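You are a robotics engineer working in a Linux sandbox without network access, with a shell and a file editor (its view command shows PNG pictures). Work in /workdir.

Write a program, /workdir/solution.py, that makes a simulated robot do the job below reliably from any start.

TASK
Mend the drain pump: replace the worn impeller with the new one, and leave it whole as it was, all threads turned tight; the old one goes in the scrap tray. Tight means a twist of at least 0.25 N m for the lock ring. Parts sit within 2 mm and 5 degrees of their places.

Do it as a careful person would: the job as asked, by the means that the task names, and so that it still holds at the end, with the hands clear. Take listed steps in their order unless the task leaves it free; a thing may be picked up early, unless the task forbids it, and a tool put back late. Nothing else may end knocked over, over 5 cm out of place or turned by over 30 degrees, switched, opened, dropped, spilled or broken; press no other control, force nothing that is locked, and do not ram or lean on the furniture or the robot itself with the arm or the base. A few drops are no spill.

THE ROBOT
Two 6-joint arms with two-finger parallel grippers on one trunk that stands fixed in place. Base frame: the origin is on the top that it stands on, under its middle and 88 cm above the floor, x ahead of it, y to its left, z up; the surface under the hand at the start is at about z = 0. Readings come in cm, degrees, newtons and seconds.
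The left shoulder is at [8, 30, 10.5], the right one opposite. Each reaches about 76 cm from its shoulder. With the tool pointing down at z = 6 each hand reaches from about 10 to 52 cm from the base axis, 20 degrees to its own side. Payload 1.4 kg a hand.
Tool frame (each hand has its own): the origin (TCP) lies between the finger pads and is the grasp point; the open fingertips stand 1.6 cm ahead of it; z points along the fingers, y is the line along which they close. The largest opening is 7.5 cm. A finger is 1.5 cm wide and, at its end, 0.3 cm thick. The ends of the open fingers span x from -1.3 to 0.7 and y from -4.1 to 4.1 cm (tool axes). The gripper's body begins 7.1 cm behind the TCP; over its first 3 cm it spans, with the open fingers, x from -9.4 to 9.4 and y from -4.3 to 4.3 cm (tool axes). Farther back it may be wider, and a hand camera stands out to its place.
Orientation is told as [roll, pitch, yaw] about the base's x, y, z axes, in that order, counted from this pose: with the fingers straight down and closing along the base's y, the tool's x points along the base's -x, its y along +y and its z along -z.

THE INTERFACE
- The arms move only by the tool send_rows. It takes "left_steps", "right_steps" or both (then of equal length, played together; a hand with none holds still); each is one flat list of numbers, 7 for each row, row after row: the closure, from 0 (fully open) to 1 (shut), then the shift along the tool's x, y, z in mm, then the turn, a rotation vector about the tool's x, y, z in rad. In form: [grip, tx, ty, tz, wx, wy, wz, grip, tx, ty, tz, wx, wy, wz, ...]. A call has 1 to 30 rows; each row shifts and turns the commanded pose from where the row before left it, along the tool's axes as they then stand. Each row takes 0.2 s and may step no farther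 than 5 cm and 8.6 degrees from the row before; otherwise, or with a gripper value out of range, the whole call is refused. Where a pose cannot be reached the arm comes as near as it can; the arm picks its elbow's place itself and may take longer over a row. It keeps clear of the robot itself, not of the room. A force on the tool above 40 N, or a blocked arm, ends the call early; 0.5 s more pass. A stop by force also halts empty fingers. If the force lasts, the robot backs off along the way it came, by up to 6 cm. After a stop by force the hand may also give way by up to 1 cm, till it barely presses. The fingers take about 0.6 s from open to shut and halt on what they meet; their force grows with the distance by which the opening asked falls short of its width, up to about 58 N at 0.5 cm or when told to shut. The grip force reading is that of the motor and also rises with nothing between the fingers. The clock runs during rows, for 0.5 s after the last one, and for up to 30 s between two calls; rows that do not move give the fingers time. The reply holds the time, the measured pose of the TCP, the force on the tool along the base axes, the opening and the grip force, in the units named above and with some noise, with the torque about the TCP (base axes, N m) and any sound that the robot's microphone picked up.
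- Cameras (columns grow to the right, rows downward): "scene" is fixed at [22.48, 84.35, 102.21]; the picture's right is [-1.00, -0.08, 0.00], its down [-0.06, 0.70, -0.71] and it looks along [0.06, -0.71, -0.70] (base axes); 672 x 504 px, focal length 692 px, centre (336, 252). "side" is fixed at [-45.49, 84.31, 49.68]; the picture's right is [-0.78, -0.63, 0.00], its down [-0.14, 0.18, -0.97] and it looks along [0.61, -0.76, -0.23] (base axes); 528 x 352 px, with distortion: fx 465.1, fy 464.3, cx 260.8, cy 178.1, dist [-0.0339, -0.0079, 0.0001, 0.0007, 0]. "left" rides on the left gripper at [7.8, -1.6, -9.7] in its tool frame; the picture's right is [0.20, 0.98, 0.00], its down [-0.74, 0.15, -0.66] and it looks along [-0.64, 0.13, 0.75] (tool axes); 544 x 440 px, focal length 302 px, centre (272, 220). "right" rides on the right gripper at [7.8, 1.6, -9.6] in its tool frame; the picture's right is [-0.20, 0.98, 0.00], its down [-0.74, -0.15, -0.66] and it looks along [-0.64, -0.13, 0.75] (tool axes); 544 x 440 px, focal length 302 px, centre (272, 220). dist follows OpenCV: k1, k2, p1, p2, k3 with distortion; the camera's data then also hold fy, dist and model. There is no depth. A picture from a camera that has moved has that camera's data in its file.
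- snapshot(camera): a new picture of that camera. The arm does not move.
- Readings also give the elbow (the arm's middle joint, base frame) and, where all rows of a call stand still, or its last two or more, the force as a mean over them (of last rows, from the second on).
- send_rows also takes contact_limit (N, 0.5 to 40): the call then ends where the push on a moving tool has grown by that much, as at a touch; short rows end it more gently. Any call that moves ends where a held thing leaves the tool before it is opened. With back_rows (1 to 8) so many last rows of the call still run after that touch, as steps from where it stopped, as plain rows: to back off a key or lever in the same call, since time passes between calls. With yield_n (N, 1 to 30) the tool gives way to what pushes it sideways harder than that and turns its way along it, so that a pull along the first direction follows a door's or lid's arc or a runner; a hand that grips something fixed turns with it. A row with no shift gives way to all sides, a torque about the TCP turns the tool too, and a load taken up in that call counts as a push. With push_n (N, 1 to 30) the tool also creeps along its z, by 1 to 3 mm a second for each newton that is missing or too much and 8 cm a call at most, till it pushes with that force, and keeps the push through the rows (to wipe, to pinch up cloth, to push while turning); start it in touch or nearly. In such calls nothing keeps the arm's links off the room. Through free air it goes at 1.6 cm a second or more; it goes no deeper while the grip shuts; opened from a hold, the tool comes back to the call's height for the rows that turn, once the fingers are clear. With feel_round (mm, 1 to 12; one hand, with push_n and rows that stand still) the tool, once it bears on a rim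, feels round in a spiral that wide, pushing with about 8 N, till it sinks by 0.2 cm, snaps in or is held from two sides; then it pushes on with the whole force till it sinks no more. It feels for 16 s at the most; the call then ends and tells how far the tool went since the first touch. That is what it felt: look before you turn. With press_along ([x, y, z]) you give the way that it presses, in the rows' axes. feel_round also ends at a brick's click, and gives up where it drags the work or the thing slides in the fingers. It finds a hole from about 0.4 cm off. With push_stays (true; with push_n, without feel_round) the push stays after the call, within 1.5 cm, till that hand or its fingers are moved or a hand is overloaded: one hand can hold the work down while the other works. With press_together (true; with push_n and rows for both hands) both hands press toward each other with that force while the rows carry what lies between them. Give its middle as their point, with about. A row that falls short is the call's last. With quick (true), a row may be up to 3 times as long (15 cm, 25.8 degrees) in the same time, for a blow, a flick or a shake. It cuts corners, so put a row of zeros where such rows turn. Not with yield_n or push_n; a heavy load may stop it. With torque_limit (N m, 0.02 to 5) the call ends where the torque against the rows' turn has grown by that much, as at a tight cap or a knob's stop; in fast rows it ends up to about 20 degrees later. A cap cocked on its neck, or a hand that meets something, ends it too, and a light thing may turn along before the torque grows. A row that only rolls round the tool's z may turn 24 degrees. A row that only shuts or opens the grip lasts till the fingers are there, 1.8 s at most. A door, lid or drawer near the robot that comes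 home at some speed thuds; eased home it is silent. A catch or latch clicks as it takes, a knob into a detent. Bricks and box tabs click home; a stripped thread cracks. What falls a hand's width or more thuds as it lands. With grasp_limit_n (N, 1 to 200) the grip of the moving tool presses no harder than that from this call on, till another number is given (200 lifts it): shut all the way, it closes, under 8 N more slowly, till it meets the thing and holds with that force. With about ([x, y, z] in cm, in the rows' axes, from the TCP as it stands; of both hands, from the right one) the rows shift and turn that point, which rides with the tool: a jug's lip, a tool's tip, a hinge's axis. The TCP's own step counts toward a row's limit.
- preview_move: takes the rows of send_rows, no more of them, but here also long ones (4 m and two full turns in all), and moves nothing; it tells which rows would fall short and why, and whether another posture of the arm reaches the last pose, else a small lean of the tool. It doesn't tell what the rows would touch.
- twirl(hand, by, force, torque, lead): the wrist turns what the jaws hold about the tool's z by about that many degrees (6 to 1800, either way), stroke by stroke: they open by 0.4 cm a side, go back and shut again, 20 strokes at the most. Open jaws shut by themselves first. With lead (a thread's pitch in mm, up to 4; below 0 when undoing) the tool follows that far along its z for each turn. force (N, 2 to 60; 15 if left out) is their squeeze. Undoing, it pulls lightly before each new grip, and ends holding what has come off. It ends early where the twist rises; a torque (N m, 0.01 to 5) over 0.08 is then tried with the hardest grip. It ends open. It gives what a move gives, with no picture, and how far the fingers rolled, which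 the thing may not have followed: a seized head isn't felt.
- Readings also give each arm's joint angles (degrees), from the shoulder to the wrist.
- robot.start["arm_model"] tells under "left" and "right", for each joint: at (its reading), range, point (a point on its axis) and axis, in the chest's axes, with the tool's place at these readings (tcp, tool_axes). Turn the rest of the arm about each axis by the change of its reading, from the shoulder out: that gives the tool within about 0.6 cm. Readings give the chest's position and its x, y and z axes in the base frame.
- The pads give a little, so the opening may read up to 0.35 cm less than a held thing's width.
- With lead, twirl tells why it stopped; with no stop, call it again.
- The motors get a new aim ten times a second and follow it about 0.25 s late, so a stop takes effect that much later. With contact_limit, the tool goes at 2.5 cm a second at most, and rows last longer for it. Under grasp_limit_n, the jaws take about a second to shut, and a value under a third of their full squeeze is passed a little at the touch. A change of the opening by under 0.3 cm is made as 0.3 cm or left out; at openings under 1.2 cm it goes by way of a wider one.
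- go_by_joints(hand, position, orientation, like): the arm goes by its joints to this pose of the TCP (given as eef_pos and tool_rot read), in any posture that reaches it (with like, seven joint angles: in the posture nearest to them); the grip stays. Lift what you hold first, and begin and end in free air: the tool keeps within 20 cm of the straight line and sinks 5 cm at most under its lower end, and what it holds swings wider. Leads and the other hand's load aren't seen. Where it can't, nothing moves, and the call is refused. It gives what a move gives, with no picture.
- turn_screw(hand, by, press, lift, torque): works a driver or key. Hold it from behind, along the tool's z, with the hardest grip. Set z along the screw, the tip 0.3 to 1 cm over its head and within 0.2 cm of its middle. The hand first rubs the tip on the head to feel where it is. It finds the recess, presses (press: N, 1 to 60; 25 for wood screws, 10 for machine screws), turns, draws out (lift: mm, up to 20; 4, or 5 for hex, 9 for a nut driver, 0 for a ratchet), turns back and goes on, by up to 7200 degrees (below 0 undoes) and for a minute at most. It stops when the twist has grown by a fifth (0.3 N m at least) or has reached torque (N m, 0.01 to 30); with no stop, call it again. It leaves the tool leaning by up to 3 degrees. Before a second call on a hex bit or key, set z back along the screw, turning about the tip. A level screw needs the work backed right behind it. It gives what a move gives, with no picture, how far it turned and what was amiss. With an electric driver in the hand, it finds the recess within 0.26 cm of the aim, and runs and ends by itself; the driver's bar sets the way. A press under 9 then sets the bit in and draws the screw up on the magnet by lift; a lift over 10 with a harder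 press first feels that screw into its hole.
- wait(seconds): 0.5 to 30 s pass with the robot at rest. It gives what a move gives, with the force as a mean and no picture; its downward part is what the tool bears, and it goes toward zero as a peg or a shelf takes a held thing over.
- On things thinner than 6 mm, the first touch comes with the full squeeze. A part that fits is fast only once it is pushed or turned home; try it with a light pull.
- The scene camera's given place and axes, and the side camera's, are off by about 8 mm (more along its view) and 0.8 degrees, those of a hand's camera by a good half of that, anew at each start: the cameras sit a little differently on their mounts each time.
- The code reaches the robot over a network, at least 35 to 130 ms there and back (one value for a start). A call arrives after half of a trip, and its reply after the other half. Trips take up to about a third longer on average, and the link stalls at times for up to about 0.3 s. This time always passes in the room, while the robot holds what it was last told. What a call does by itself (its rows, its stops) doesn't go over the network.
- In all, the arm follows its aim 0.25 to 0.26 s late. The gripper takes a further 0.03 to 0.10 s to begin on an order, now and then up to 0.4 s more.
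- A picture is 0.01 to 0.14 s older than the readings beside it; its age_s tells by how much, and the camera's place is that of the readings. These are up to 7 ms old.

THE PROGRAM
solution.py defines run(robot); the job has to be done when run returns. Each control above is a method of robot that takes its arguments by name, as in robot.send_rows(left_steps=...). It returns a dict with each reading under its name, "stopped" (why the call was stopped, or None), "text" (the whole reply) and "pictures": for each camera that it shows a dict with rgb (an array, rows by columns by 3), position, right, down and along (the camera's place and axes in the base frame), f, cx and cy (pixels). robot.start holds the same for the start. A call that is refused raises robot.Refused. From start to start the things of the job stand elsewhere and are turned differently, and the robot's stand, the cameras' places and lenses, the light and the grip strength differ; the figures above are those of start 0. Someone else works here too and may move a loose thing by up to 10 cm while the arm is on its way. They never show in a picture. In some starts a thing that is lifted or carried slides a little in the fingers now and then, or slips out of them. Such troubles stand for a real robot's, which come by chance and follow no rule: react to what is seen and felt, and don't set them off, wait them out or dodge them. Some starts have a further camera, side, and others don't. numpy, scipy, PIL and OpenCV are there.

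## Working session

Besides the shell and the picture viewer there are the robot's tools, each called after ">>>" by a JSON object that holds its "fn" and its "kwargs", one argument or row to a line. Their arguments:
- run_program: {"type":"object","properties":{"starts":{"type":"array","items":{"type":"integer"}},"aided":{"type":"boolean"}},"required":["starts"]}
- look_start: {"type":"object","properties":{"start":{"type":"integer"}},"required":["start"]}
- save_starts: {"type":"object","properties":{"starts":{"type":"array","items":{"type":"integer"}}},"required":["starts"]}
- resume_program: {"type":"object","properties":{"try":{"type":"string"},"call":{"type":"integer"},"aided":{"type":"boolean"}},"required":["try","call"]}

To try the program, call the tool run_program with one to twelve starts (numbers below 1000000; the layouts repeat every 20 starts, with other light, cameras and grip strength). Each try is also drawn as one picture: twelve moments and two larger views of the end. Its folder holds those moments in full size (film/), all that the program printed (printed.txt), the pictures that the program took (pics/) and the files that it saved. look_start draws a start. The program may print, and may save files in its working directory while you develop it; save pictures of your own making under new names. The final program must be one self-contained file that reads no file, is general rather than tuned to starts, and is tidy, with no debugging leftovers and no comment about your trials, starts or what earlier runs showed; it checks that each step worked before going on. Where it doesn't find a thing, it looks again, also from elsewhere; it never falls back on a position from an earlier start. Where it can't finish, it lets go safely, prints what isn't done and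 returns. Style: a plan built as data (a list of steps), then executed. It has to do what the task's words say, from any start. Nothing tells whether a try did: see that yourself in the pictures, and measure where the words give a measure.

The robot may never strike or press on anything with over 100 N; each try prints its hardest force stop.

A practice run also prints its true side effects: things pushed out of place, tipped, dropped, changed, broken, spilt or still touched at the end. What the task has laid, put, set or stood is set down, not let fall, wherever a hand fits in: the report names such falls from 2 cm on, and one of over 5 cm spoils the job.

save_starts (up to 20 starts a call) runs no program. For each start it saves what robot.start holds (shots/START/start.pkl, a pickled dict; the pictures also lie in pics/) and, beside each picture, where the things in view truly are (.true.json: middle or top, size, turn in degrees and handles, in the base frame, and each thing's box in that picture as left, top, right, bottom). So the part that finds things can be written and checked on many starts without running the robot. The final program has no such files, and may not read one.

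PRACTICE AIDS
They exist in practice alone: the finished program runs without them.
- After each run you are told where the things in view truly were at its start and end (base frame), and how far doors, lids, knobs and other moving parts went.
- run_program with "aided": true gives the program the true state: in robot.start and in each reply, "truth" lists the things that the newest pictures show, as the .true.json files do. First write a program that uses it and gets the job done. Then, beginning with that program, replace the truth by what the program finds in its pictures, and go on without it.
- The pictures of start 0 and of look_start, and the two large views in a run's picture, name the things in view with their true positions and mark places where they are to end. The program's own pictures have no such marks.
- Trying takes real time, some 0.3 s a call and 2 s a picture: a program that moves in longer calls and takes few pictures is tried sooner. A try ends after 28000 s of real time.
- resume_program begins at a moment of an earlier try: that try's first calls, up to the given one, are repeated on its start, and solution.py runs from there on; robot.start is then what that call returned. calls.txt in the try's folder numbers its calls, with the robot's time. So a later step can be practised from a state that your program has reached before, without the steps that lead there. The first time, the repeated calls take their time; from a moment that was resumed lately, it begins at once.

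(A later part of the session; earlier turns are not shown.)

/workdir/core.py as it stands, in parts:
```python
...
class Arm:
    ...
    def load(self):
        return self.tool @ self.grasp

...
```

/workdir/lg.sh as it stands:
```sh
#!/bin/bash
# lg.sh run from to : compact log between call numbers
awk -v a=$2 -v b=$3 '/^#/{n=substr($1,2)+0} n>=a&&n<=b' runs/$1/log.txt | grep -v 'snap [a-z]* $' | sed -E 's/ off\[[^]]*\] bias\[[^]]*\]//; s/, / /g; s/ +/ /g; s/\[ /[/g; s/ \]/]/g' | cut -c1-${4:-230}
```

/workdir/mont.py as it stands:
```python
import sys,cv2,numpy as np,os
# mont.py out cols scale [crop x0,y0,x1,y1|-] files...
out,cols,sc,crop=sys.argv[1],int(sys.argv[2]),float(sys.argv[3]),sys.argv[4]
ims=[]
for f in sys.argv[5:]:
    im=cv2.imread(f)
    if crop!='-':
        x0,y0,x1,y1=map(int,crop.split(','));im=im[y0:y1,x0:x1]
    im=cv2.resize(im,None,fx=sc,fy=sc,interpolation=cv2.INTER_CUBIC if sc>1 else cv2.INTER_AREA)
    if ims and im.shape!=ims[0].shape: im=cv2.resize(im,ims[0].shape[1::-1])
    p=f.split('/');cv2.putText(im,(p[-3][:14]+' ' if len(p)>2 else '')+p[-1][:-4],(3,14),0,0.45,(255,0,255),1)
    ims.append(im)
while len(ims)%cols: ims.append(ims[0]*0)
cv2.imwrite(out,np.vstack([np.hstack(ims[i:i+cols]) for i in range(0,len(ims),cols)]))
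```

```bash
cd /workdir; ./lg.sh 026_start1 0 12 260 | grep -v -E 'File|\^'; echo; ./lg.sh 026_start1 74 215 200 | grep -v -E 'File|\^|sight_pump|close_on/go|snap (left|right)'
```

```text
== 0 find the pump 0s [0. -0.15 0. -0.15 0. 0. 0.3 1.05 0.95 0.85 0.6 0.7]
#1 t4 r survey/travel/go n18 p[20.62 -13.74 21.64] F[1.7 0.6 2.5] T[-0.04 0.06 0.05] g7.5/0.1 T[32.0 -10.0 11.6]y-90t0 C[32.0 -10.0 13.0]y-90t0 N[34.3 9.6 2.7]y-76t0 R[32.0 -10.0 11.0]y-90t0 P[32.0 -10.0 5.9]y-90t0 S[39.0 -30.0 2.0]y-90t0 
== 1 find the scrap tray 5s [0.11 0.24 -0.09 -0.13 0.2 0.05 0.33 0.95 0.93 0.84 0.65 0.71]
#3 t8 r survey/travel/go n12 p[27.96 -26.03 19.72] F[-1.8 1.2 -2.2] T[0.0 0.02 -0.05] g7.5/0.0 
 find_tray [38.78 -28.19 0.46] ax[0.6 0.2]
== 2 measure the left hand against the pump 10s [0.07 -0.11 -0.12 -0.12 0.01 0.09 0.35 0.71 0.95 0.84 0.79 0.69]
#5 t11 r withdraw/travel/go n6 p[27.47 -24.78 20.13] F[2.4 -0.1 1.4] T[-0.03 -0.05 0.02] g7.5/0.0 
#6 t16 l survey/travel/go n19 p[18.31 12.03 22.59] F[0.7 -0.4 2.2] T[0.04 0.06 -0.07] g7.5/0.0 
!! the pump is not where it was
#8 t18 l survey/travel/go n6 p[18.46 11.72 21.92] F[0.4 0.1 1.3] T[0.03 0.03 -0.05] g7.5/0.1 
!! the pump is not where it was
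#10 t20 l survey/travel/go n6 p[18.43 11.92 22.3] F[-0.1 -0.3 -2.6] T[0.0 -0.04 -0.01] g7.5/0.1 
 sight_pump sup86 sh0.66 tcp[-14.06 22.9 22.34]
== 3 find the new impeller 22s [0.12 -0.11 -0.12 -0.12 0.03 0.07 0.39 0.71 0.95 0.84 0.78 0.68]
#12 t22 l survey/travel/go n10 p[24.77 14.7 19.38] F[-1.7 2.2 -2.5] T[0.04 0.07 -0.05] g7.5/0.1 

#74 t147 r undo_ring/swing/go n24 p[31.66 -9.08 13.16] F[1.8 1.6 2.9] T[-0.02 0.07 -0.07] g5.74/41.5 R[32.0 -10.0 11.6]y-43t1 
#75 t148 r undo_ring/open_round_ring/relax n1 p[31.67 -9.08 13.13] F[-1.1 -0.5 -0.5] T[0.0 0.01 0.01] g5.74/41.8 
#76 t150 r grip n3 p[31.66 -9.07 13.13] F[-1.2 -0.7 -1.1] T[0.03 0.0 -0.02] g7.46/0.1 R[32.0 -10.0 11.6]y-44t0 
#77 t155 r undo_ring/swing/go n24 p[31.74 -9.26 12.83] F[-2.7 -1.2 -1.0] T[0.02 -0.04 0.02] g7.46/0.1 
 sight_seated [0.08 0.05 10.48] ax[-0.1 0.3]
== 5 set the lock ring aside 304s [0. 0.09 -0.1 -0.08 0.01 0.13 0.34 0.82 0.91 0.81 0.75 0.77]
#79 t159 r lift_off/travel/go n9 p[31.61 -9.35 19.09] F[2.4 2.4 2.2] T[-0.04 0.03 -0.03] g7.46/0.1 
#87 t165 r lift_off/close_on/relax n1 p[31.59 -9.24 13.04] F[1.3 1.2 2.0] T[0.01 -0.01 -0.02] g7.46/0.1 
#88 t167 r grip n3 p[31.6 -9.25 13.03] F[-0.5 0.0 0.1] T[-0.02 0.01 -0.01] g5.79/26.0 
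#89 t170 r lift_off/bring/go n12 p[31.61 -9.25 18.73] F[-3.9 -2.4 -3.3] T[0.04 -0.04 0.04] g5.79/25.6 C[32.1 -9.9 13.0]y-90t0 R[32.0 -10.0 17.3]y-44t0 
 sight_load sup85 sh0.78 grasp[0.11 -0.02 2.09] pitch-10.6 at[0.06 0.03 16.21] ax[0.7 0.3]
#91 t175 r set_down/travel/go n18 p[27.37 -27.23 4.87] F[-0.6 0.6 1.6] T[-0.06 0.03 -0.04] g5.79/26.1 R[27.6 -27.3 3.6]y-71t1 
 sight_load sup90 sh0.83 grasp[0.06 -0.03 2.15] pitch-10.0 at[-4.66 -17.19 2.29] ax[-0.4 0.2]
#93 t176 r set_down/bring/go n5 p[27.39 -27.05 3.6] F[0.2 -0.7 1.1] T[-0.04 0.05 0.0] g5.79/26.3 R[27.6 -27.2 2.3]y-71t1 
#94 t178 r set_down/bring/go n5 p[27.28 -27.2 3.18] F[-0.3 2.0 4.3] T[-0.1 0.16 -0.08] g5.79/25.5 R[27.5 -27.2 1.9]y-71t0 
#95 t180 r set_down/bring/go n5 p[27.28 -27.06 3.13] F[-0.4 -0.1 10.4] T[-0.29 0.07 -0.05] g5.79/31.4 
#96 t180 r set_down/let_go/relax n1 p[27.32 -27.13 3.21] F[-0.4 -0.2 2.0] T[-0.13 -0.02 -0.01] g5.79/31.7 
#97 t182 r grip n3 p[27.32 -27.14 3.23] F[2.0 0.4 0.7] T[0.02 0.04 0.05] g7.49/0.0 R[27.5 -27.3 1.9]y-71t0 
#98 t184 r set_down/let_go/go n5 p[27.39 -27.18 6.71] F[0.4 -0.8 -2.7] T[0.0 -0.05 -0.02] g7.49/0.1 
 sight_loose lock ring [27.29 -25.23 0.61] ax[0.2 0.1] sup117 sh0.90
== 6 set the inlet cover aside 364s [0. -0.13 -0.19 0.05 0.02 0.09 0.34 0.91 0.94 0.86 0.75 0.8]
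#100 t189 r lift_off/travel/go n17 p[31.48 -9.18 18.44] F[0.5 1.5 2.1] T[-0.03 0.01 -0.06] g4.99/0.1 
#112 t198 r lift_off/close_on/relax n1 p[31.75 -9.18 14.4] F[-0.6 0.1 -0.1] T[-0.03 0.0 -0.01] g4.99/0.0 
#113 t200 r grip n3 p[31.76 -9.19 14.4] F[1.0 1.7 0.3] T[-0.01 0.0 -0.02] g3.12/25.8 
#114 t202 r lift_off/bring/go n8 p[31.75 -9.2 17.63] F[-3.7 -2.4 -3.5] T[0.0 -0.02 -0.03] g3.12/25.6 T[32.0 -10.0 11.6]y-89t0 C[32.0 -9.9 16.2]y-90t0 
 sight_load sup82 sh0.61 grasp[0.21 -0.04 2.97] pitch-8.8 at[0.03 0.03 14.44] ax[-1.2 -0.7]
#116 t206 r set_down/travel/go n15 p[23.95 3.9 5.39] F[1.1 -0.5 1.0] T[-0.05 0.0 -0.04] g3.12/25.9 C[24.9 2.7 3.8]y-68t2 
 sight_load sup88 sh0.66 grasp[0.2 -0.04 2.97] pitch-8.6 at[-7.36 13.03 2.22] ax[-0.2 -0.1]
#118 t208 r set_down/bring/go n5 p[24.2 3.81 4.5] F[-0.4 0.3 0.8] T[-0.08 -0.05 -0.03] g3.12/25.5 C[25.1 2.6 3.0]y-68t1 
#119 t209 r set_down/bring/go n5 p[24.11 3.85 4.3] F[0.5 0.7 4.4] T[0.01 -0.04 0.03] g3.12/25.5 C[25.1 2.6 2.8]y-68t1 
#120 t211 r set_down/bring/go n5 p[24.19 3.81 4.28] F[-0.4 0.7 6.2] T[-0.02 -0.05 -0.04] g3.12/25.6 
#121 t212 r set_down/let_go/relax n1 p[24.21 3.8 4.35] F[-1.2 -0.2 -0.4] T[0.01 -0.01 0.02] g3.12/25.8 C[25.1 2.6 2.8]y-69t1 
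#122 t213 r grip n3 p[24.22 3.8 4.35] F[0.1 0.0 0.6] T[-0.02 -0.02 0.0] g5.02/0.1 C[25.1 2.6 2.7]y-68t0 
#123 t215 r set_down/let_go/go n5 p[24.16 3.71 7.41] F[-0.5 -0.4 -2.0] T[-0.01 -0.01 0.02] g5.02/0.1 
 sight_loose inlet cover [25.07 5.17 1.06] ax[-2. -2.8] sup136 sh0.88
== 7 set the coin trap aside 422s [-0.04 -0.07 -0.4 0.17 0.09 0.04 0.32 1. 0.96 0.85 0.73 0.83]
#125 t219 r lift_off/travel/go n14 p[32.05 -9.38 15.9] F[3.0 2.6 1.5] T[-0.06 0.01 -0.03] g4.22/0.2 
#133 t225 r lift_off/close_on/relax n1 p[31.7 -9.23 13.58] F[1.4 0.9 0.8] T[-0.01 0.02 0.02] g4.22/0.0 
#134 t227 r grip n3 p[31.67 -9.2 13.58] F[0.9 0.1 0.5] T[-0.01 0.01 0.03] g2.3/31.7 
#135 t229 r lift_off/bring/go n6 p[31.64 -9.22 15.7] F[-3.3 -2.0 -1.7] T[0.05 -0.03 0.03] g2.3/31.1 T[32.0 -10.0 13.8]y-89t0 
 sight_load sup69 sh0.81 grasp[0.34 0. 2.89] pitch-10.1 at[0.04 -0.05 12.36] ax[-0.3 0.3]
#137 t233 r set_down/travel/go n19 p[30.85 -34.5 5.7] F[0.1 0.0 1.2] T[-0.03 0.01 -0.01] g2.3/31.3 T[30.9 -34.0 4.0]y-134t1 
 sight_load sup72 sh0.85 grasp[0.3 -0.01 2.91] pitch-9.6 at[-1.45 -24.17 2.35] ax[-0.5 0.2]
#139 t235 r set_down/bring/go n5 p[30.8 -34.32 4.41] F[-0.4 -1.2 0.6] T[0.03 0.04 0.04] g2.3/31.9 T[30.8 -34.0 2.7]y-135t1 
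#140 t237 r set_down/bring/go n5 p[30.75 -34.43 3.97] F[-0.4 0.0 5.2] T[-0.08 0.04 -0.02] g2.3/31.5 T[30.8 -34.0 2.2]y-135t1 
#141 t238 r set_down/bring/go n5 p[30.73 -34.32 3.95] F[-0.5 -0.2 9.9] T[-0.12 0.12 -0.01] g2.3/31.1 
#142 t239 r set_down/let_go/relax n1 p[30.79 -34.36 4.04] F[1.8 -0.2 0.8] T[-0.07 0.06 0.01] g2.3/31.3 
#143 t240 r grip n3 p[30.79 -34.34 4.04] F[-0.5 -0.1 0.6] T[-0.02 0.03 0.03] g4.19/0.0 T[30.8 -34.0 2.2]y-135t0 
#144 t242 r set_down/let_go/go n5 p[30.83 -34.4 7.72] F[-0.6 -0.2 -1.5] T[-0.02 -0.02 0.05] g4.19/0.1 
 sight_loose coin trap [30.46 -32.17 0.68] ax[0.8 -0.1] sup83 sh0.92
== 8 put the worn impeller in the scrap tray 472s [0. -0.19 -0.3 0.16 0.08 0.01 0.32 1. 1.02 0.89 0.74 0.77]
#146 t246 r survey/travel/go n13 p[27.54 -26.08 20.59] F[-0.2 -0.8 -2.9] T[0.01 -0.06 0.0] g7.5/0.1 
 find_tray [39.07 -28.04 0.44] ax[0.5 0.1]
#148 t250 r lift_off/travel/go n12 p[31.57 -9.15 17.03] F[-3.0 -2.6 -3.2] T[0.01 -0.04 -0.01] g2.21/0.1 
#156 t256 r lift_off/close_on/relax n1 p[31.62 -9.26 12.5] F[1.2 1.9 0.2] T[0.0 0.06 0.0] g2.21/0.1 
#157 t258 r grip n3 p[31.61 -9.24 12.48] F[-0.6 0.4 -0.1] T[-0.01 -0.05 0.0] g1.18/26.6 
#158 t260 r lift_off/bring/go n9 p[31.7 -9.14 15.4] F[-0.9 -1.3 -2.0] T[0.04 -0.03 0.0] g1.18/26.9 W[32.1 -10.0 13.1]y-90t0 heard: pop
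 sight_load sup52 sh0.87 grasp[0.41 -0. 3.61] pitch-9.6 at[-0.02 0.11 11.46] ax[1.6 0.2]
#160 t264 r set_down/travel/go n18 p[39.41 -30.26 6.5] F[-0.1 0.3 2.3] T[0.0 0.08 -0.02] g1.18/26.6 W[39.4 -30.0 4.5]y-127t2 
 sight_load sup42 sh0.69 grasp[0.41 0. 3.55] pitch-8.9 at[7.16 -20.11 2.59] ax[-1.1 -0.]
#162 t266 r set_down/bring/go n6 p[39.45 -30.08 5.17] F[0.0 -1.0 1.1] T[0.02 0.06 0.01] g1.18/26.8 W[39.5 -30.0 3.2]y-127t1 
#163 t268 r set_down/bring/go n5 p[39.46 -30.12 5.06] F[-0.6 0.2 5.8] T[0.05 0.14 0.02] g1.18/26.1 W[39.5 -30.0 3.1]y-127t1 
#164 t269 r set_down/let_go/relax n1 p[39.49 -30.08 5.17] F[-0.3 -1.1 1.3] T[0.02 0.05 -0.01] g1.18/26.8 
#165 t270 r grip n3 p[39.49 -30.09 5.18] F[1.4 -0.4 -0.2] T[0.02 0.0 -0.03] g2.29/0.1 W[39.5 -30.0 3.1]y-127t0 
#166 t272 r set_down/let_go/go n5 p[39.49 -30.1 8.76] F[-0.8 -0.5 -2.3] T[0.01 0.0 -0.01] g2.29/0.0 
 sight_loose worn impeller [39.39 -28.05 1.11] ax[0.6 0.8] sup52 sh0.71
== 9 fit the new impeller 515s [0.03 -0.25 -0.25 0.09 -0.01 0.07 0.29 0.95 1.04 0.92 0.71 0.73]
#168 t276 r withdraw/travel/go n13 p[27.03 -24.98 20.54] F[1.6 -1.0 1.7] T[-0.02 -0.04 0.05] g2.29/0.0 
#169 t279 l pick_up/travel/go n12 p[34.35 9.18 9.16] F[0.7 -0.1 1.9] T[0.02 0.04 -0.04] g3.95/0.2 
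 sight_loose new impeller [33.44 11.55 1.44] ax[-0. -0.9] sup59 sh0.72
 sight_loose new impeller [33.47 11.51 1.39] ax[-0.3 -0.8] sup56 sh0.65
 sight_loose new impeller [33.47 11.46 1.39] ax[-0.5 -0.5] sup60 sh0.67
 sight_loose new impeller [33.53 11.48 1.32] ax[-0.6 -0.4] sup64 sh0.71
#177 t284 l pick_up/close_on/relax n1 p[33.91 8.97 4.89] F[-0.9 0.6 -1.4] T[-0.04 0.02 -0.01] g3.95/0.1 
#178 t287 l grip n3 p[33.9 8.94 4.9] F[-0.4 0.5 -0.5] T[-0.01 0.02 -0.03] g1.2/31.0 N[34.3 9.7 2.7]y-76t1 
#179 t288 l pick_up/bring/go n2 p[34.13 8.78 5.78] F[-0.6 0.4 -2.0] T[-0.06 -0.01 0.0] g1.2/30.6 N[34.5 9.5 3.5]y-76t1 
#180 t293 l lower_onto_pump/travel/go n20 p[32.22 -10.64 16.91] F[-2.6 4.6 -3.1] T[-0.02 -0.08 0.05] g1.18/30.8 N[32.8 -10.1 14.4]y-129t1 
 sight_load sup44 sh0.70 grasp[0.95 -0.04 3.41] pitch-20.2 at[0.68 0.05 12.88] ax[-1. -0.5]
#182 t294 l lower_onto_pump/bring/go n4 p[31.6 -10.7 15.07] F[4.1 -5.3 2.9] T[0.07 0.02 0.0] g1.22/31.6 N[32.2 -10.1 12.4]y-129t0 
 sight_load sup44 sh0.72 grasp[0.89 -0.01 3.41] pitch-19.6 at[0.07 0. 10.8] ax[0.3 -1.]
#184 t296 l lower_onto_pump/bring/go n4 p[31.67 -10.68 15.84] F[-0.7 1.0 -2.2] T[-0.01 -0.01 -0.03] g1.22/31.4 N[32.1 -10.2 13.2]y-129t1 
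 sight_load sup43 sh0.70 grasp[0.89 -0.01 3.41] pitch-19.6 at[0.03 -0.09 11.58] ax[-0.2 -0.]
#186 t297 l lower_onto_pump/bring/go n4 p[31.69 -10.58 15.22] F[2.9 -5.0 2.6] T[0.05 -0.01 -0.01] g1.22/31.6 N[32.0 -10.2 12.6]y-129t1 
 sight_load sup48 sh0.77 grasp[0.89 -0.01 3.39] pitch-19.2 at[-0.12 -0.04 10.97] ax[0.2 0.]
#188 t299 l lower_onto_pump/bring/go n4 p[31.81 -10.53 16.07] F[-4.0 6.4 -3.8] T[-0.04 0.02 -0.06] g1.2/31.2 N[32.1 -10.2 13.6]y-129t1 
 sight_load sup41 sh0.65 grasp[0.89 -0.02 3.41] pitch-19.2 at[0.02 -0.07 11.95] ax[-0.4 0.6]
#190 t304 l lower_onto_pump/bring/go n18 p[31.69 -10.47 12.95] F[2.5 -3.6 4.5] T[0.1 0.02 -0.02] g1.2/31.3 N[32.0 -10.0 10.4]y-128t1 
#192 t305 l grip n3 p[31.66 -10.49 12.95] F[2.6 -2.8 3.3] T[0.05 0.01 -0.05] g1.15/53.2 
#193 t306 l lower_onto_pump/press_home/bear_down n5 p[31.59 -10.47 12.71] F[2.1 -2.3 11.1] T[0.05 0.02 0.01] g1.15/53.0 N[32.0 -10.0 10.3]y-128t1 
#194 t308 l lower_onto_pump/press_home/bear_down n4 p[31.57 -10.42 12.61] F[0.6 -2.3 14.6] T[0.01 0.01 -0.03] g1.15/53.0 
#195 t309 l lower_onto_pump/press_home/bear_down n4 p[31.53 -10.38 12.44] F[0.4 -1.9 17.8] T[0.19 -0.01 0.01] g1.15/53.1 heard: snap
#196 t311 l lower_onto_pump/press_home/bear_down n5 p[31.63 -10.44 12.69] F[-1.7 1.6 1.6] T[0.16 -0.03 0.0] g1.15/53.3 
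#197 t312 l lower_onto_pump/let_go/relax n1 p[31.6 -10.47 12.78] F[-1.5 3.0 -2.8] T[0.14 -0.04 -0.01] g1.15/52.6 
#198 t313 l grip n3 p[31.61 -10.47 12.79] F[-2.0 2.4 -2.2] T[-0.01 0.0 0.0] g2.35/0.0 N[32.0 -10.0 10.3]y-128t0 
#199 t315 l lower_onto_pump/let_go/go n5 p[31.62 -10.51 17.64] F[-2.8 6.1 -2.7] T[-0.04 0.02 0.01] g2.35/0.2 
 sight_seated [0.02 0.03 8.64] ax[0.1 -0.1]
== 10 fit the coin trap 591s [0.01 -0.11 -0.26 0.08 -0.01 0.07 0.29 0.9 1.04 0.91 0.71 0.74]
#201 t319 l withdraw/travel/go n18 p[27.28 21.09 20.35] F[1.1 -0.9 1.7] T[-0.01 -0.04 0.03] g2.35/0.2 
#202 t322 r pick_up/travel/go n12 p[30.79 -34.66 8.71] F[0.1 0.6 2.0] T[0.04 0.02 0.06] g4.19/0.1 T[25.4 -33.8 2.2]y-137t0 
 sight_loose coin trap None sup2 sh0.02
!! the coin trap is not where it was
#204 t326 r survey/travel/go n16 p[23.97 -18.7 20.35] F[-1.2 -0.4 -3.1] T[0.04 -0.04 0.07] g7.49/0.1 
 sight_loose coin trap None sup3 sh0.07
#206 t329 r survey/travel/go n10 p[16.23 -11.68 20.27] F[-1.0 -2.1 -1.6] T[-0.06 0.04 0.06] g7.49/0.1 
 sight_loose coin trap None sup5 sh0.12
#208 t333 r survey/travel/go n14 p[27.74 -26.22 20.15] F[-3.0 0.0 -1.7] T[-0.02 0.08 0.03] g7.49/0.1 
 sight_loose coin trap None sup14 sh1.00
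#210 t336 r survey/travel/go n10 p[25.05 -20.47 16.03] F[0.3 0.0 1.2] T[-0.01 -0.05 0.04] g7.49/0.0 
 sight_loose coin trap [25.26 -31.9 0.6] ax[0.9 -0.8] sup56 sh0.95
#212 t340 r pick_up/travel/go n15 p[25.61 -34.42 8.69] F[1.0 0.8 1.0] T[-0.04 0.05 -0.05] g4.19/0.1 
 sight_loose coin trap [24.96 -31.81 0.64] ax[2.1 -0.8] sup86 sh0.98
 sight_loose coin trap [24.95 -31.75 0.69] ax[0.6 -0.2] sup90 sh0.93
```

```bash
cd /workdir; python3 sf.py 026_start1 7 9 11 --cols 3; cat sf.py; ./lg.sh 026_start9 165 235 200 | grep -v -E 'File|\^|close_on/go|snap (left|right)'
```

```text
7 [('dark', 180, 0.92), ('plate', 26, 0.17)]
9 [('plate', 25, 0.15)]
11 [('plate', 86, 0.66)]
#!/usr/bin/env python
"""sf.py run n[:fitidx] ... [--crop x0,y0,x1,y1] [--sc s] [--cols c] [--raw] : pictures with the model outlines of a fit (default: best)"""
import sys,pickle,numpy as np,cv2,core as c
np.set_printoptions(precision=2,suppress=True,linewidth=200)
def load(run,n):
    d=pickle.load(open(f'/workdir/runs/{run}/fits/{int(n):03d}.pkl','rb'))
    v=c.View.__new__(c.View);v.rgb=d['rgb'].astype(np.float32)/255;v.size=np.array(v.rgb.shape[1::-1]);v.focal=d['focal'];v.centre=d['centre'];v.camera=d['camera'];v.maps={}
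    return v,d
def draw(v,fits,sc=1.5,crop=None):
    im=cv2.resize((v.rgb[...,::-1]**0.8*255).astype(np.uint8),None,fx=sc,fy=sc,interpolation=cv2.INTER_CUBIC)
    for pieces,guess,spread,pivot,behind,before,reach,f in fits:
        P,N,S=v.outline([*behind,*c.placed(pieces,f.pose),*before])
        if len(P)<2: continue
        px=v.pixels(P);m,t=v.edges(px,N,S,2.5)
        for p,mm,tt in zip(px,m,t):
            cv2.circle(im,tuple(np.round(((p+.5)*sc-.5)*16).astype(int)),14,(0,255,0) if tt>.3 and abs(mm)<1.2 else (0,0,255) if tt>.3 else (255,0,255),-1,cv2.LINE_AA,4)
    if crop: im=im[int(crop[1]*sc):int(crop[3]*sc),int(crop[0]*sc):int(crop[2]*sc)]
    return np.ascontiguousarray(im)
def sheet(ims,cols,path='/workdir/v/a.png'):
    while len(ims)%cols: ims.append(ims[0]*0)
    cv2.imwrite(path,np.vstack([np.hstack(ims[i:i+cols]) for i in range(0,len(ims),cols)]))
if __name__=='__main__':
    a=sys.argv[1:];opt=lambda k,d:(a.pop(a.index(k)+1),a.remove(k))[0] if k in a else d
    crop=opt('--crop',None);crop=crop and list(map(int,crop.split(',')));sc=float(opt('--sc',1));cols=int(opt('--cols',2));raw='--raw' in a and not a.remove('--raw')
    ims=[]
    for s in a:
        if '_start' in s: run=s;continue
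        n,*i=s.split(':');v,d=load(run,n);F=d['fits']
        if i: F=[F[int(k)] for k in i[0].split(',')]
        else:
            g={}
            for f in F: g.setdefault((len(f[0]),f[0][0].stuff),[]).append(f)
            F=[max(x,key=lambda f:f[-1].support*f[-1].share) for x in g.values()]
        print(n,[(f[0][0].stuff,round(f[-1].support),round(f[-1].share,2)) for f in F])
        im=draw(v,[] if raw else F,sc,crop);cv2.putText(im,n,(4,14),0,.5,(0,255,255),1);ims.append(im)
    sheet(ims,min(cols,len(ims)))
 sight_loose new impeller [24.64 19.35 0.7] ax[-1.6 0.1] sup58 sh0.70
 sight_loose new impeller [24.53 19.25 0.67] ax[-1.2 1.] sup61 sh0.70
 sight_loose new impeller [24.46 19.25 0.72] ax[-1.6 1.1] sup67 sh0.75
#170 t284 l pick_up/close_on/relax n1 p[26.64 15.45 4.66] F[0.2 -0.4 -0.3] T[0.02 -0.03 0.04] g3.89/0.1 
#171 t286 l grip n3 p[26.64 15.44 4.67] F[0.0 0.4 0.9] T[-0.01 -0.02 -0.01] g1.19/31.3 N[26.8 16.1 2.7]y-19t0 
#172 t287 l pick_up/bring/go n2 p[26.74 15.43 5.66] F[-0.9 0.0 -2.6] T[-0.05 -0.01 -0.02] g1.19/31.0 N[26.8 16.1 3.6]y-19t0 
#173 t292 l lower_onto_pump/travel/go n21 p[28.95 -7.22 17.22] F[-3.2 5.4 -2.9] T[-0.03 -0.04 0.02] g1.19/30.5 N[29.5 -6.5 15.1]y-77t0 
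 sight_pump sup146 sh0.95 tcp[2.6 -1.44 17.]
 sight_load sup45 sh0.69 grasp[1.02 -0.03 3.43] pitch-17.0 at[2.51 -1.38 13.43] ax[0.7 -1.9]
#175 t294 l lower_onto_pump/bring/go n5 p[26.41 -5.8 15.81] F[2.2 -2.7 1.5] T[0.05 0.07 -0.05] g1.19/31.0 N[26.9 -5.1 13.6]y-77t3 
 sight_pump sup158 sh0.95 tcp[-0.12 -0.01 15.54]
 sight_load sup44 sh0.70 grasp[0.98 -0.02 3.48] pitch-16.2 at[-0.14 -0.09 11.92] ax[-0.3 0.3]
#177 t295 l lower_onto_pump/bring/go n4 p[26.58 -5.72 15.74] F[-3.9 3.9 -3.3] T[-0.02 -0.06 0.04] g1.19/30.9 N[26.9 -5.2 13.6]y-77t3 
 sight_pump sup158 sh0.94 tcp[-0.11 -0.02 15.54]
 sight_load sup43 sh0.68 grasp[0.96 -0.02 3.5] pitch-15.6 at[-0.12 -0.12 11.92] ax[-0.6 0.8]
#179 t297 l lower_onto_pump/bring/go n4 p[26.68 -5.67 15.55] F[-1.8 3.3 -1.6] T[-0.02 -0.05 0.04] g1.19/30.3 N[27.0 -5.1 13.4]y-77t3 
 sight_pump sup161 sh0.97 tcp[-0.05 0.01 15.38]
 sight_load sup45 sh0.70 grasp[0.96 -0.02 3.48] pitch-15.1 at[-0.06 -0.08 11.77] ax[-0.6 1.2]
#181 t299 l lower_onto_pump/bring/go n4 p[26.71 -5.67 15.22] F[-2.8 4.1 -2.5] T[-0.06 -0.01 0.0] g1.19/30.8 N[27.0 -5.1 13.1]y-77t2 
 sight_pump sup166 sh0.95 tcp[-0.01 -0.01 15.03]
 sight_load sup48 sh0.73 grasp[0.95 -0.02 3.47] pitch-14.7 at[-0.07 -0.05 11.44] ax[-0.2 0.8]
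#183 t300 l lower_onto_pump/bring/go n4 p[26.7 -5.72 15.16] F[-1.7 4.7 -3.5] T[-0.06 -0.01 -0.03] g1.19/30.8 N[27.0 -5.1 13.0]y-77t1 
 sight_pump sup167 sh0.93 tcp[0.03 -0.05 14.98]
 sight_load sup48 sh0.77 grasp[0.95 -0.02 3.45] pitch-14.2 at[-0.06 -0.05 11.4] ax[0.1 0.5]
#185 t302 l lower_onto_pump/bring/go n4 p[26.59 -5.81 15.18] F[-2.2 4.9 -2.3] T[-0.04 -0.04 -0.06] g1.19/31.1 N[27.1 -5.1 13.0]y-76t1 
 sight_pump sup166 sh0.95 tcp[0.12 -0.06 14.9]
 sight_load sup49 sh0.78 grasp[0.95 -0.03 3.42] pitch-13.6 at[0.03 -0.04 11.34] ax[-0.3 0.9]
#187 t306 l lower_onto_pump/bring/go n15 p[26.52 -5.78 12.53] F[1.7 -3.1 7.9] T[0.11 0.03 -0.04] g1.19/31.0 N[27.0 -5.0 10.4]y-76t1 
 sight_pump sup184 sh0.90 tcp[0.03 0.04 12.3]
#189 t307 l grip n3 p[26.51 -5.78 12.52] F[1.1 -2.1 4.8] T[0.07 0.04 -0.01] g1.16/54.1 
#190 t309 l lower_onto_pump/press_home/bear_down n4 p[26.57 -5.69 12.35] F[0.8 -0.6 9.7] T[0.03 0.01 0.02] g1.16/54.3 
#191 t310 l lower_onto_pump/press_home/bear_down n4 p[26.4 -5.76 12.27] F[-0.4 0.3 14.8] T[0.0 0.02 -0.04] g1.16/54.0 N[27.0 -5.0 10.3]y-76t1 
#192 t312 l lower_onto_pump/press_home/bear_down n4 p[26.52 -5.66 12.12] F[0.8 -2.2 19.6] T[0.21 0.02 -0.05] g1.16/54.4 heard: snap
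#193 t313 l lower_onto_pump/press_home/bear_down n5 p[26.49 -5.75 12.33] F[-2.3 4.0 0.1] T[-0.01 -0.06 -0.07] g1.16/53.9 
#194 t314 l lower_onto_pump/let_go/relax n1 p[26.54 -5.75 12.39] F[-0.3 -0.4 -0.8] T[0.23 -0.12 -0.04] g1.16/53.9 
#195 t316 l grip n3 p[26.52 -5.76 12.4] F[-1.0 1.6 -0.9] T[0.0 -0.02 -0.06] g2.34/0.1 N[27.0 -5.0 10.3]y-76t0 
#196 t317 l lower_onto_pump/let_go/go n5 p[26.61 -5.81 16.91] F[-2.4 4.5 -3.4] T[-0.06 -0.02 -0.05] g2.34/0.0 
 sight_pump sup173 sh0.97 tcp[0.12 -0.13 16.77]
 sight_seated None
!! the new impeller does not sit right
#198 t322 l withdraw/travel/go n16 p[27.43 21.65 19.8] F[2.0 -1.9 1.6] T[-0.01 -0.03 0.0] g2.34/0.1 
#199 t325 r lift_off/travel/go n13 p[26.95 -4.52 16.66] F[-1.4 -2.3 -2.7] T[-0.01 -0.06 -0.08] g2.28/0.0 
 sight_pump sup185 sh0.94 tcp[0.13 -0.22 16.61]
 sight_pump sup225 sh0.96 tcp[0.01 -0.12 13.71]
 sight_pump sup211 sh0.96 tcp[-0.08 -0.22 12.53]
 sight_pump sup210 sh0.93 tcp[-0.03 -0.13 12.11]
#207 t331 r lift_off/close_on/relax n1 p[26.81 -4.41 12.21] F[-0.3 0.2 0.6] T[-0.02 0.02 -0.01] g2.28/0.1 
#208 t332 r grip n3 p[26.8 -4.4 12.21] F[0.7 0.2 0.0] T[0.0 0.07 0.04] g1.19/32.0 N[27.0 -5.0 10.3]y-77t0 
#209 t335 r lift_off/bring/go n9 p[27.02 -4.2 15.44] F[-0.2 -0.2 -1.8] T[0.04 0.0 -0.04] g1.16/31.1 N[27.2 -4.8 13.4]y-76t0 heard: pop
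 sight_load sup50 sh0.78 grasp[0.59 0.02 3.46] pitch-9.9 at[0.13 0.04 11.84] ax[0.5 1.]
#211 t337 r lower_onto_pump/travel/go n6 p[26.88 -4.33 16.48] F[2.5 2.9 2.6] T[-0.03 0.0 0.02] g1.16/30.9 N[27.0 -4.9 14.5]y-76t1 
 sight_pump sup166 sh0.95 tcp[-0.06 0.07 16.33]
 sight_load sup49 sh0.76 grasp[0.59 0.02 3.45] pitch-9.6 at[-0.09 0.09 12.82] ax[-0.3 0.]
#213 t338 r lower_onto_pump/bring/go n4 p[27.03 -4.54 15.71] F[2.3 2.3 1.4] T[-0.02 -0.04 -0.02] g1.16/31.4 N[27.1 -5.1 13.7]y-77t1 
 sight_pump sup178 sh0.96 tcp[0.08 -0.13 15.54]
 sight_load sup49 sh0.77 grasp[0.6 0.02 3.42] pitch-9.4 at[0.02 -0.11 12.06] ax[-0.1 -0.3]
#215 t340 r lower_onto_pump/bring/go n4 p[26.88 -4.47 15.49] F[0.9 -0.4 2.2] T[-0.01 0.07 -0.02] g1.16/31.3 N[27.1 -5.1 13.5]y-77t1 
 sight_pump sup177 sh0.95 tcp[0.06 -0.16 15.4]
 sight_load sup50 sh0.77 grasp[0.6 0.02 3.42] pitch-9.3 at[-0.01 -0.14 11.93] ax[0. -0.3]
#217 t342 r lower_onto_pump/bring/go n4 p[26.87 -4.37 15.05] F[0.7 0.8 1.8] T[0.03 0.07 0.01] g1.16/31.6 N[27.1 -5.0 13.1]y-77t1 
 sight_pump sup186 sh0.93 tcp[0.07 -0.09 14.94]
 sight_load sup50 sh0.77 grasp[0.61 0.02 3.38] pitch-9.0 at[-0.01 -0.08 11.51] ax[-0.2 -0.5]
#219 t346 r lower_onto_pump/bring/go n16 p[26.82 -4.31 12.29] F[0.0 0.2 5.8] T[-0.07 0.0 0.0] g1.16/31.2 N[27.0 -5.0 10.4]y-77t0 
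 sight_pump sup197 sh0.88 tcp[-0. -0.09 12.27]
#221 t347 r grip n3 p[26.82 -4.3 12.28] F[1.4 0.7 6.4] T[-0.08 0.03 -0.02] g1.16/54.4 
#222 t349 r lower_onto_pump/press_home/bear_down n4 p[26.87 -4.38 12.22] F[0.3 0.7 9.5] T[-0.04 -0.02 -0.04] g1.16/54.1 
#223 t350 r lower_onto_pump/press_home/bear_down n4 p[26.81 -4.33 12.18] F[0.0 0.2 13.9] T[-0.03 0.0 -0.01] g1.16/54.1 N[27.0 -5.0 10.3]y-77t0 
#224 t352 r lower_onto_pump/press_home/bear_down n4 p[26.81 -4.4 12.03] F[-1.6 -0.7 17.2] T[0.08 -0.17 -0.03] g1.16/53.7 heard: snap
#225 t353 r lower_onto_pump/press_home/bear_down n4 p[26.82 -4.36 12.16] F[0.0 -0.5 3.8] T[0.06 -0.1 0.02] g1.16/54.0 
#226 t354 r lower_onto_pump/let_go/relax n1 p[26.87 -4.41 12.24] F[0.1 0.4 -1.4] T[0.04 -0.06 0.01] g1.16/53.8 
#227 t355 r grip n3 p[26.86 -4.39 12.25] F[-1.1 1.2 0.0] T[0.01 0.0 -0.02] g2.34/0.2 
#228 t357 r lower_onto_pump/let_go/go n5 p[26.88 -4.49 16.81] F[-3.0 -2.0 -2.7] T[0.05 -0.03 -0.01] g2.34/0.1 
 sight_pump sup187 sh0.95 tcp[-0.02 -0.09 16.77]
 sight_seated [0.04 -0.04 8.65] ax[-0.8 0.3]
== 10 fit the coin trap 683s [0.02 -0.2 -0.21 -0.05 -0.01 -0.1 0.24 0.98 1.04 0.73 0.52 0.63]
#230 t361 r pick_up/travel/go n15 p[38.63 -14.26 8.21] F[-0.7 -0.7 1.0] T[0.0 0.0 -0.02] g4.16/0.1 
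 sight_loose coin trap [38.1 -12.86 0.63] ax[-0.4 1.9] sup85 sh0.97
 sight_loose coin trap [38. -12.78 0.7] ax[-0.2 1.] sup84 sh0.88
 sight_loose coin trap [38.01 -12.73 0.69] ax[-0.1 0.9] sup94 sh0.98
```

View /workdir/v/a.png

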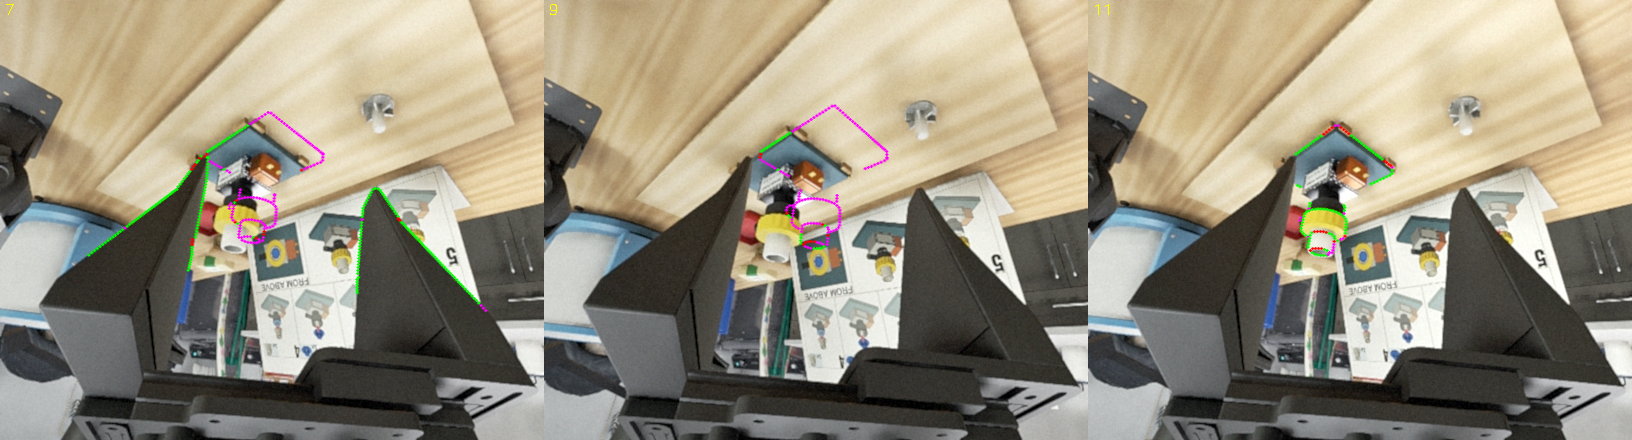

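```bash
cd /workdir; ls runs/026_start1/film runs/026_start9/film; cat runs/026_start1/printed.txt | tail -5; grep -c . runs/026_start1/calls.txt; grep -n "leant\|meet" runs/026_start1/log.txt runs/026_start9/log.txt | cut -c1-250
```

```text
runs/026_start1/film:
00_0s.png
01_28s.png
02_60s.png
03_103s.png
04_138s.png
05_175s.png
06_222s.png
07_279s.png
08_348s.png
09_455s.png
10_574s.png
11_676s.png

runs/026_start9/film:
00_0s.png
01_26s.png
02_57s.png
03_100s.png
04_135s.png
05_174s.png
06_217s.png
07_275s.png
08_346s.png
09_453s.png
10_565s.png
11_685s.png
7   the pump is not where it was
9   the pump is not where it was
203   the coin trap is not where it was
done 425 1473s
425
```

```bash
cd /workdir; python3 - <<'E'
import pickle,numpy as np,core as c
np.set_printoptions(precision=1,suppress=True,linewidth=200)
st=pickle.load(open('shots/0/start.pkl','rb'))
m=st['arm_model']['right']
for k in m: print(k,np.array(m[k]))
E
python3 mont.py v/a.png 3 0.8 - runs/026_start1/film/07_279s.png runs/026_start9/film/07_275s.png runs/026_start0/film/10_189s.png
```

```text
at [ 0.6 25.1  0.  73.7 81.4 89.   1. ]
range [[-148.  173.]
 [ -88.  118.]
 [   0.    0.]
 [   2.  175.]
 [ -88.   88.]
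 [   2.  178.]
 [-118.  118.]]
point [[  6.  -30.   -4.1]
 [  8.  -30.    0. ]
 [  8.  -30.    0. ]
 [ 19.2 -29.9  23.9]
 [ 44.3 -29.6  26.1]
 [ 48.3 -29.6  18.7]
 [ 44.3 -29.5  15.2]]
axis [[ 0.  0.  1.]
 [-0.  1.  0.]
 [ 0.  0.  0.]
 [-0.  1.  0.]
 [-0.  1.  0.]
 [-1. -0.  0.]
 [-0.  0. -1.]]
slides [False False False False False False False]
tcp [ 39.9 -29.3   2.1]
tool_axes [[-1.  0.  0.]
 [ 0.  1.  0.]
 [-0.  0. -1.]]
```

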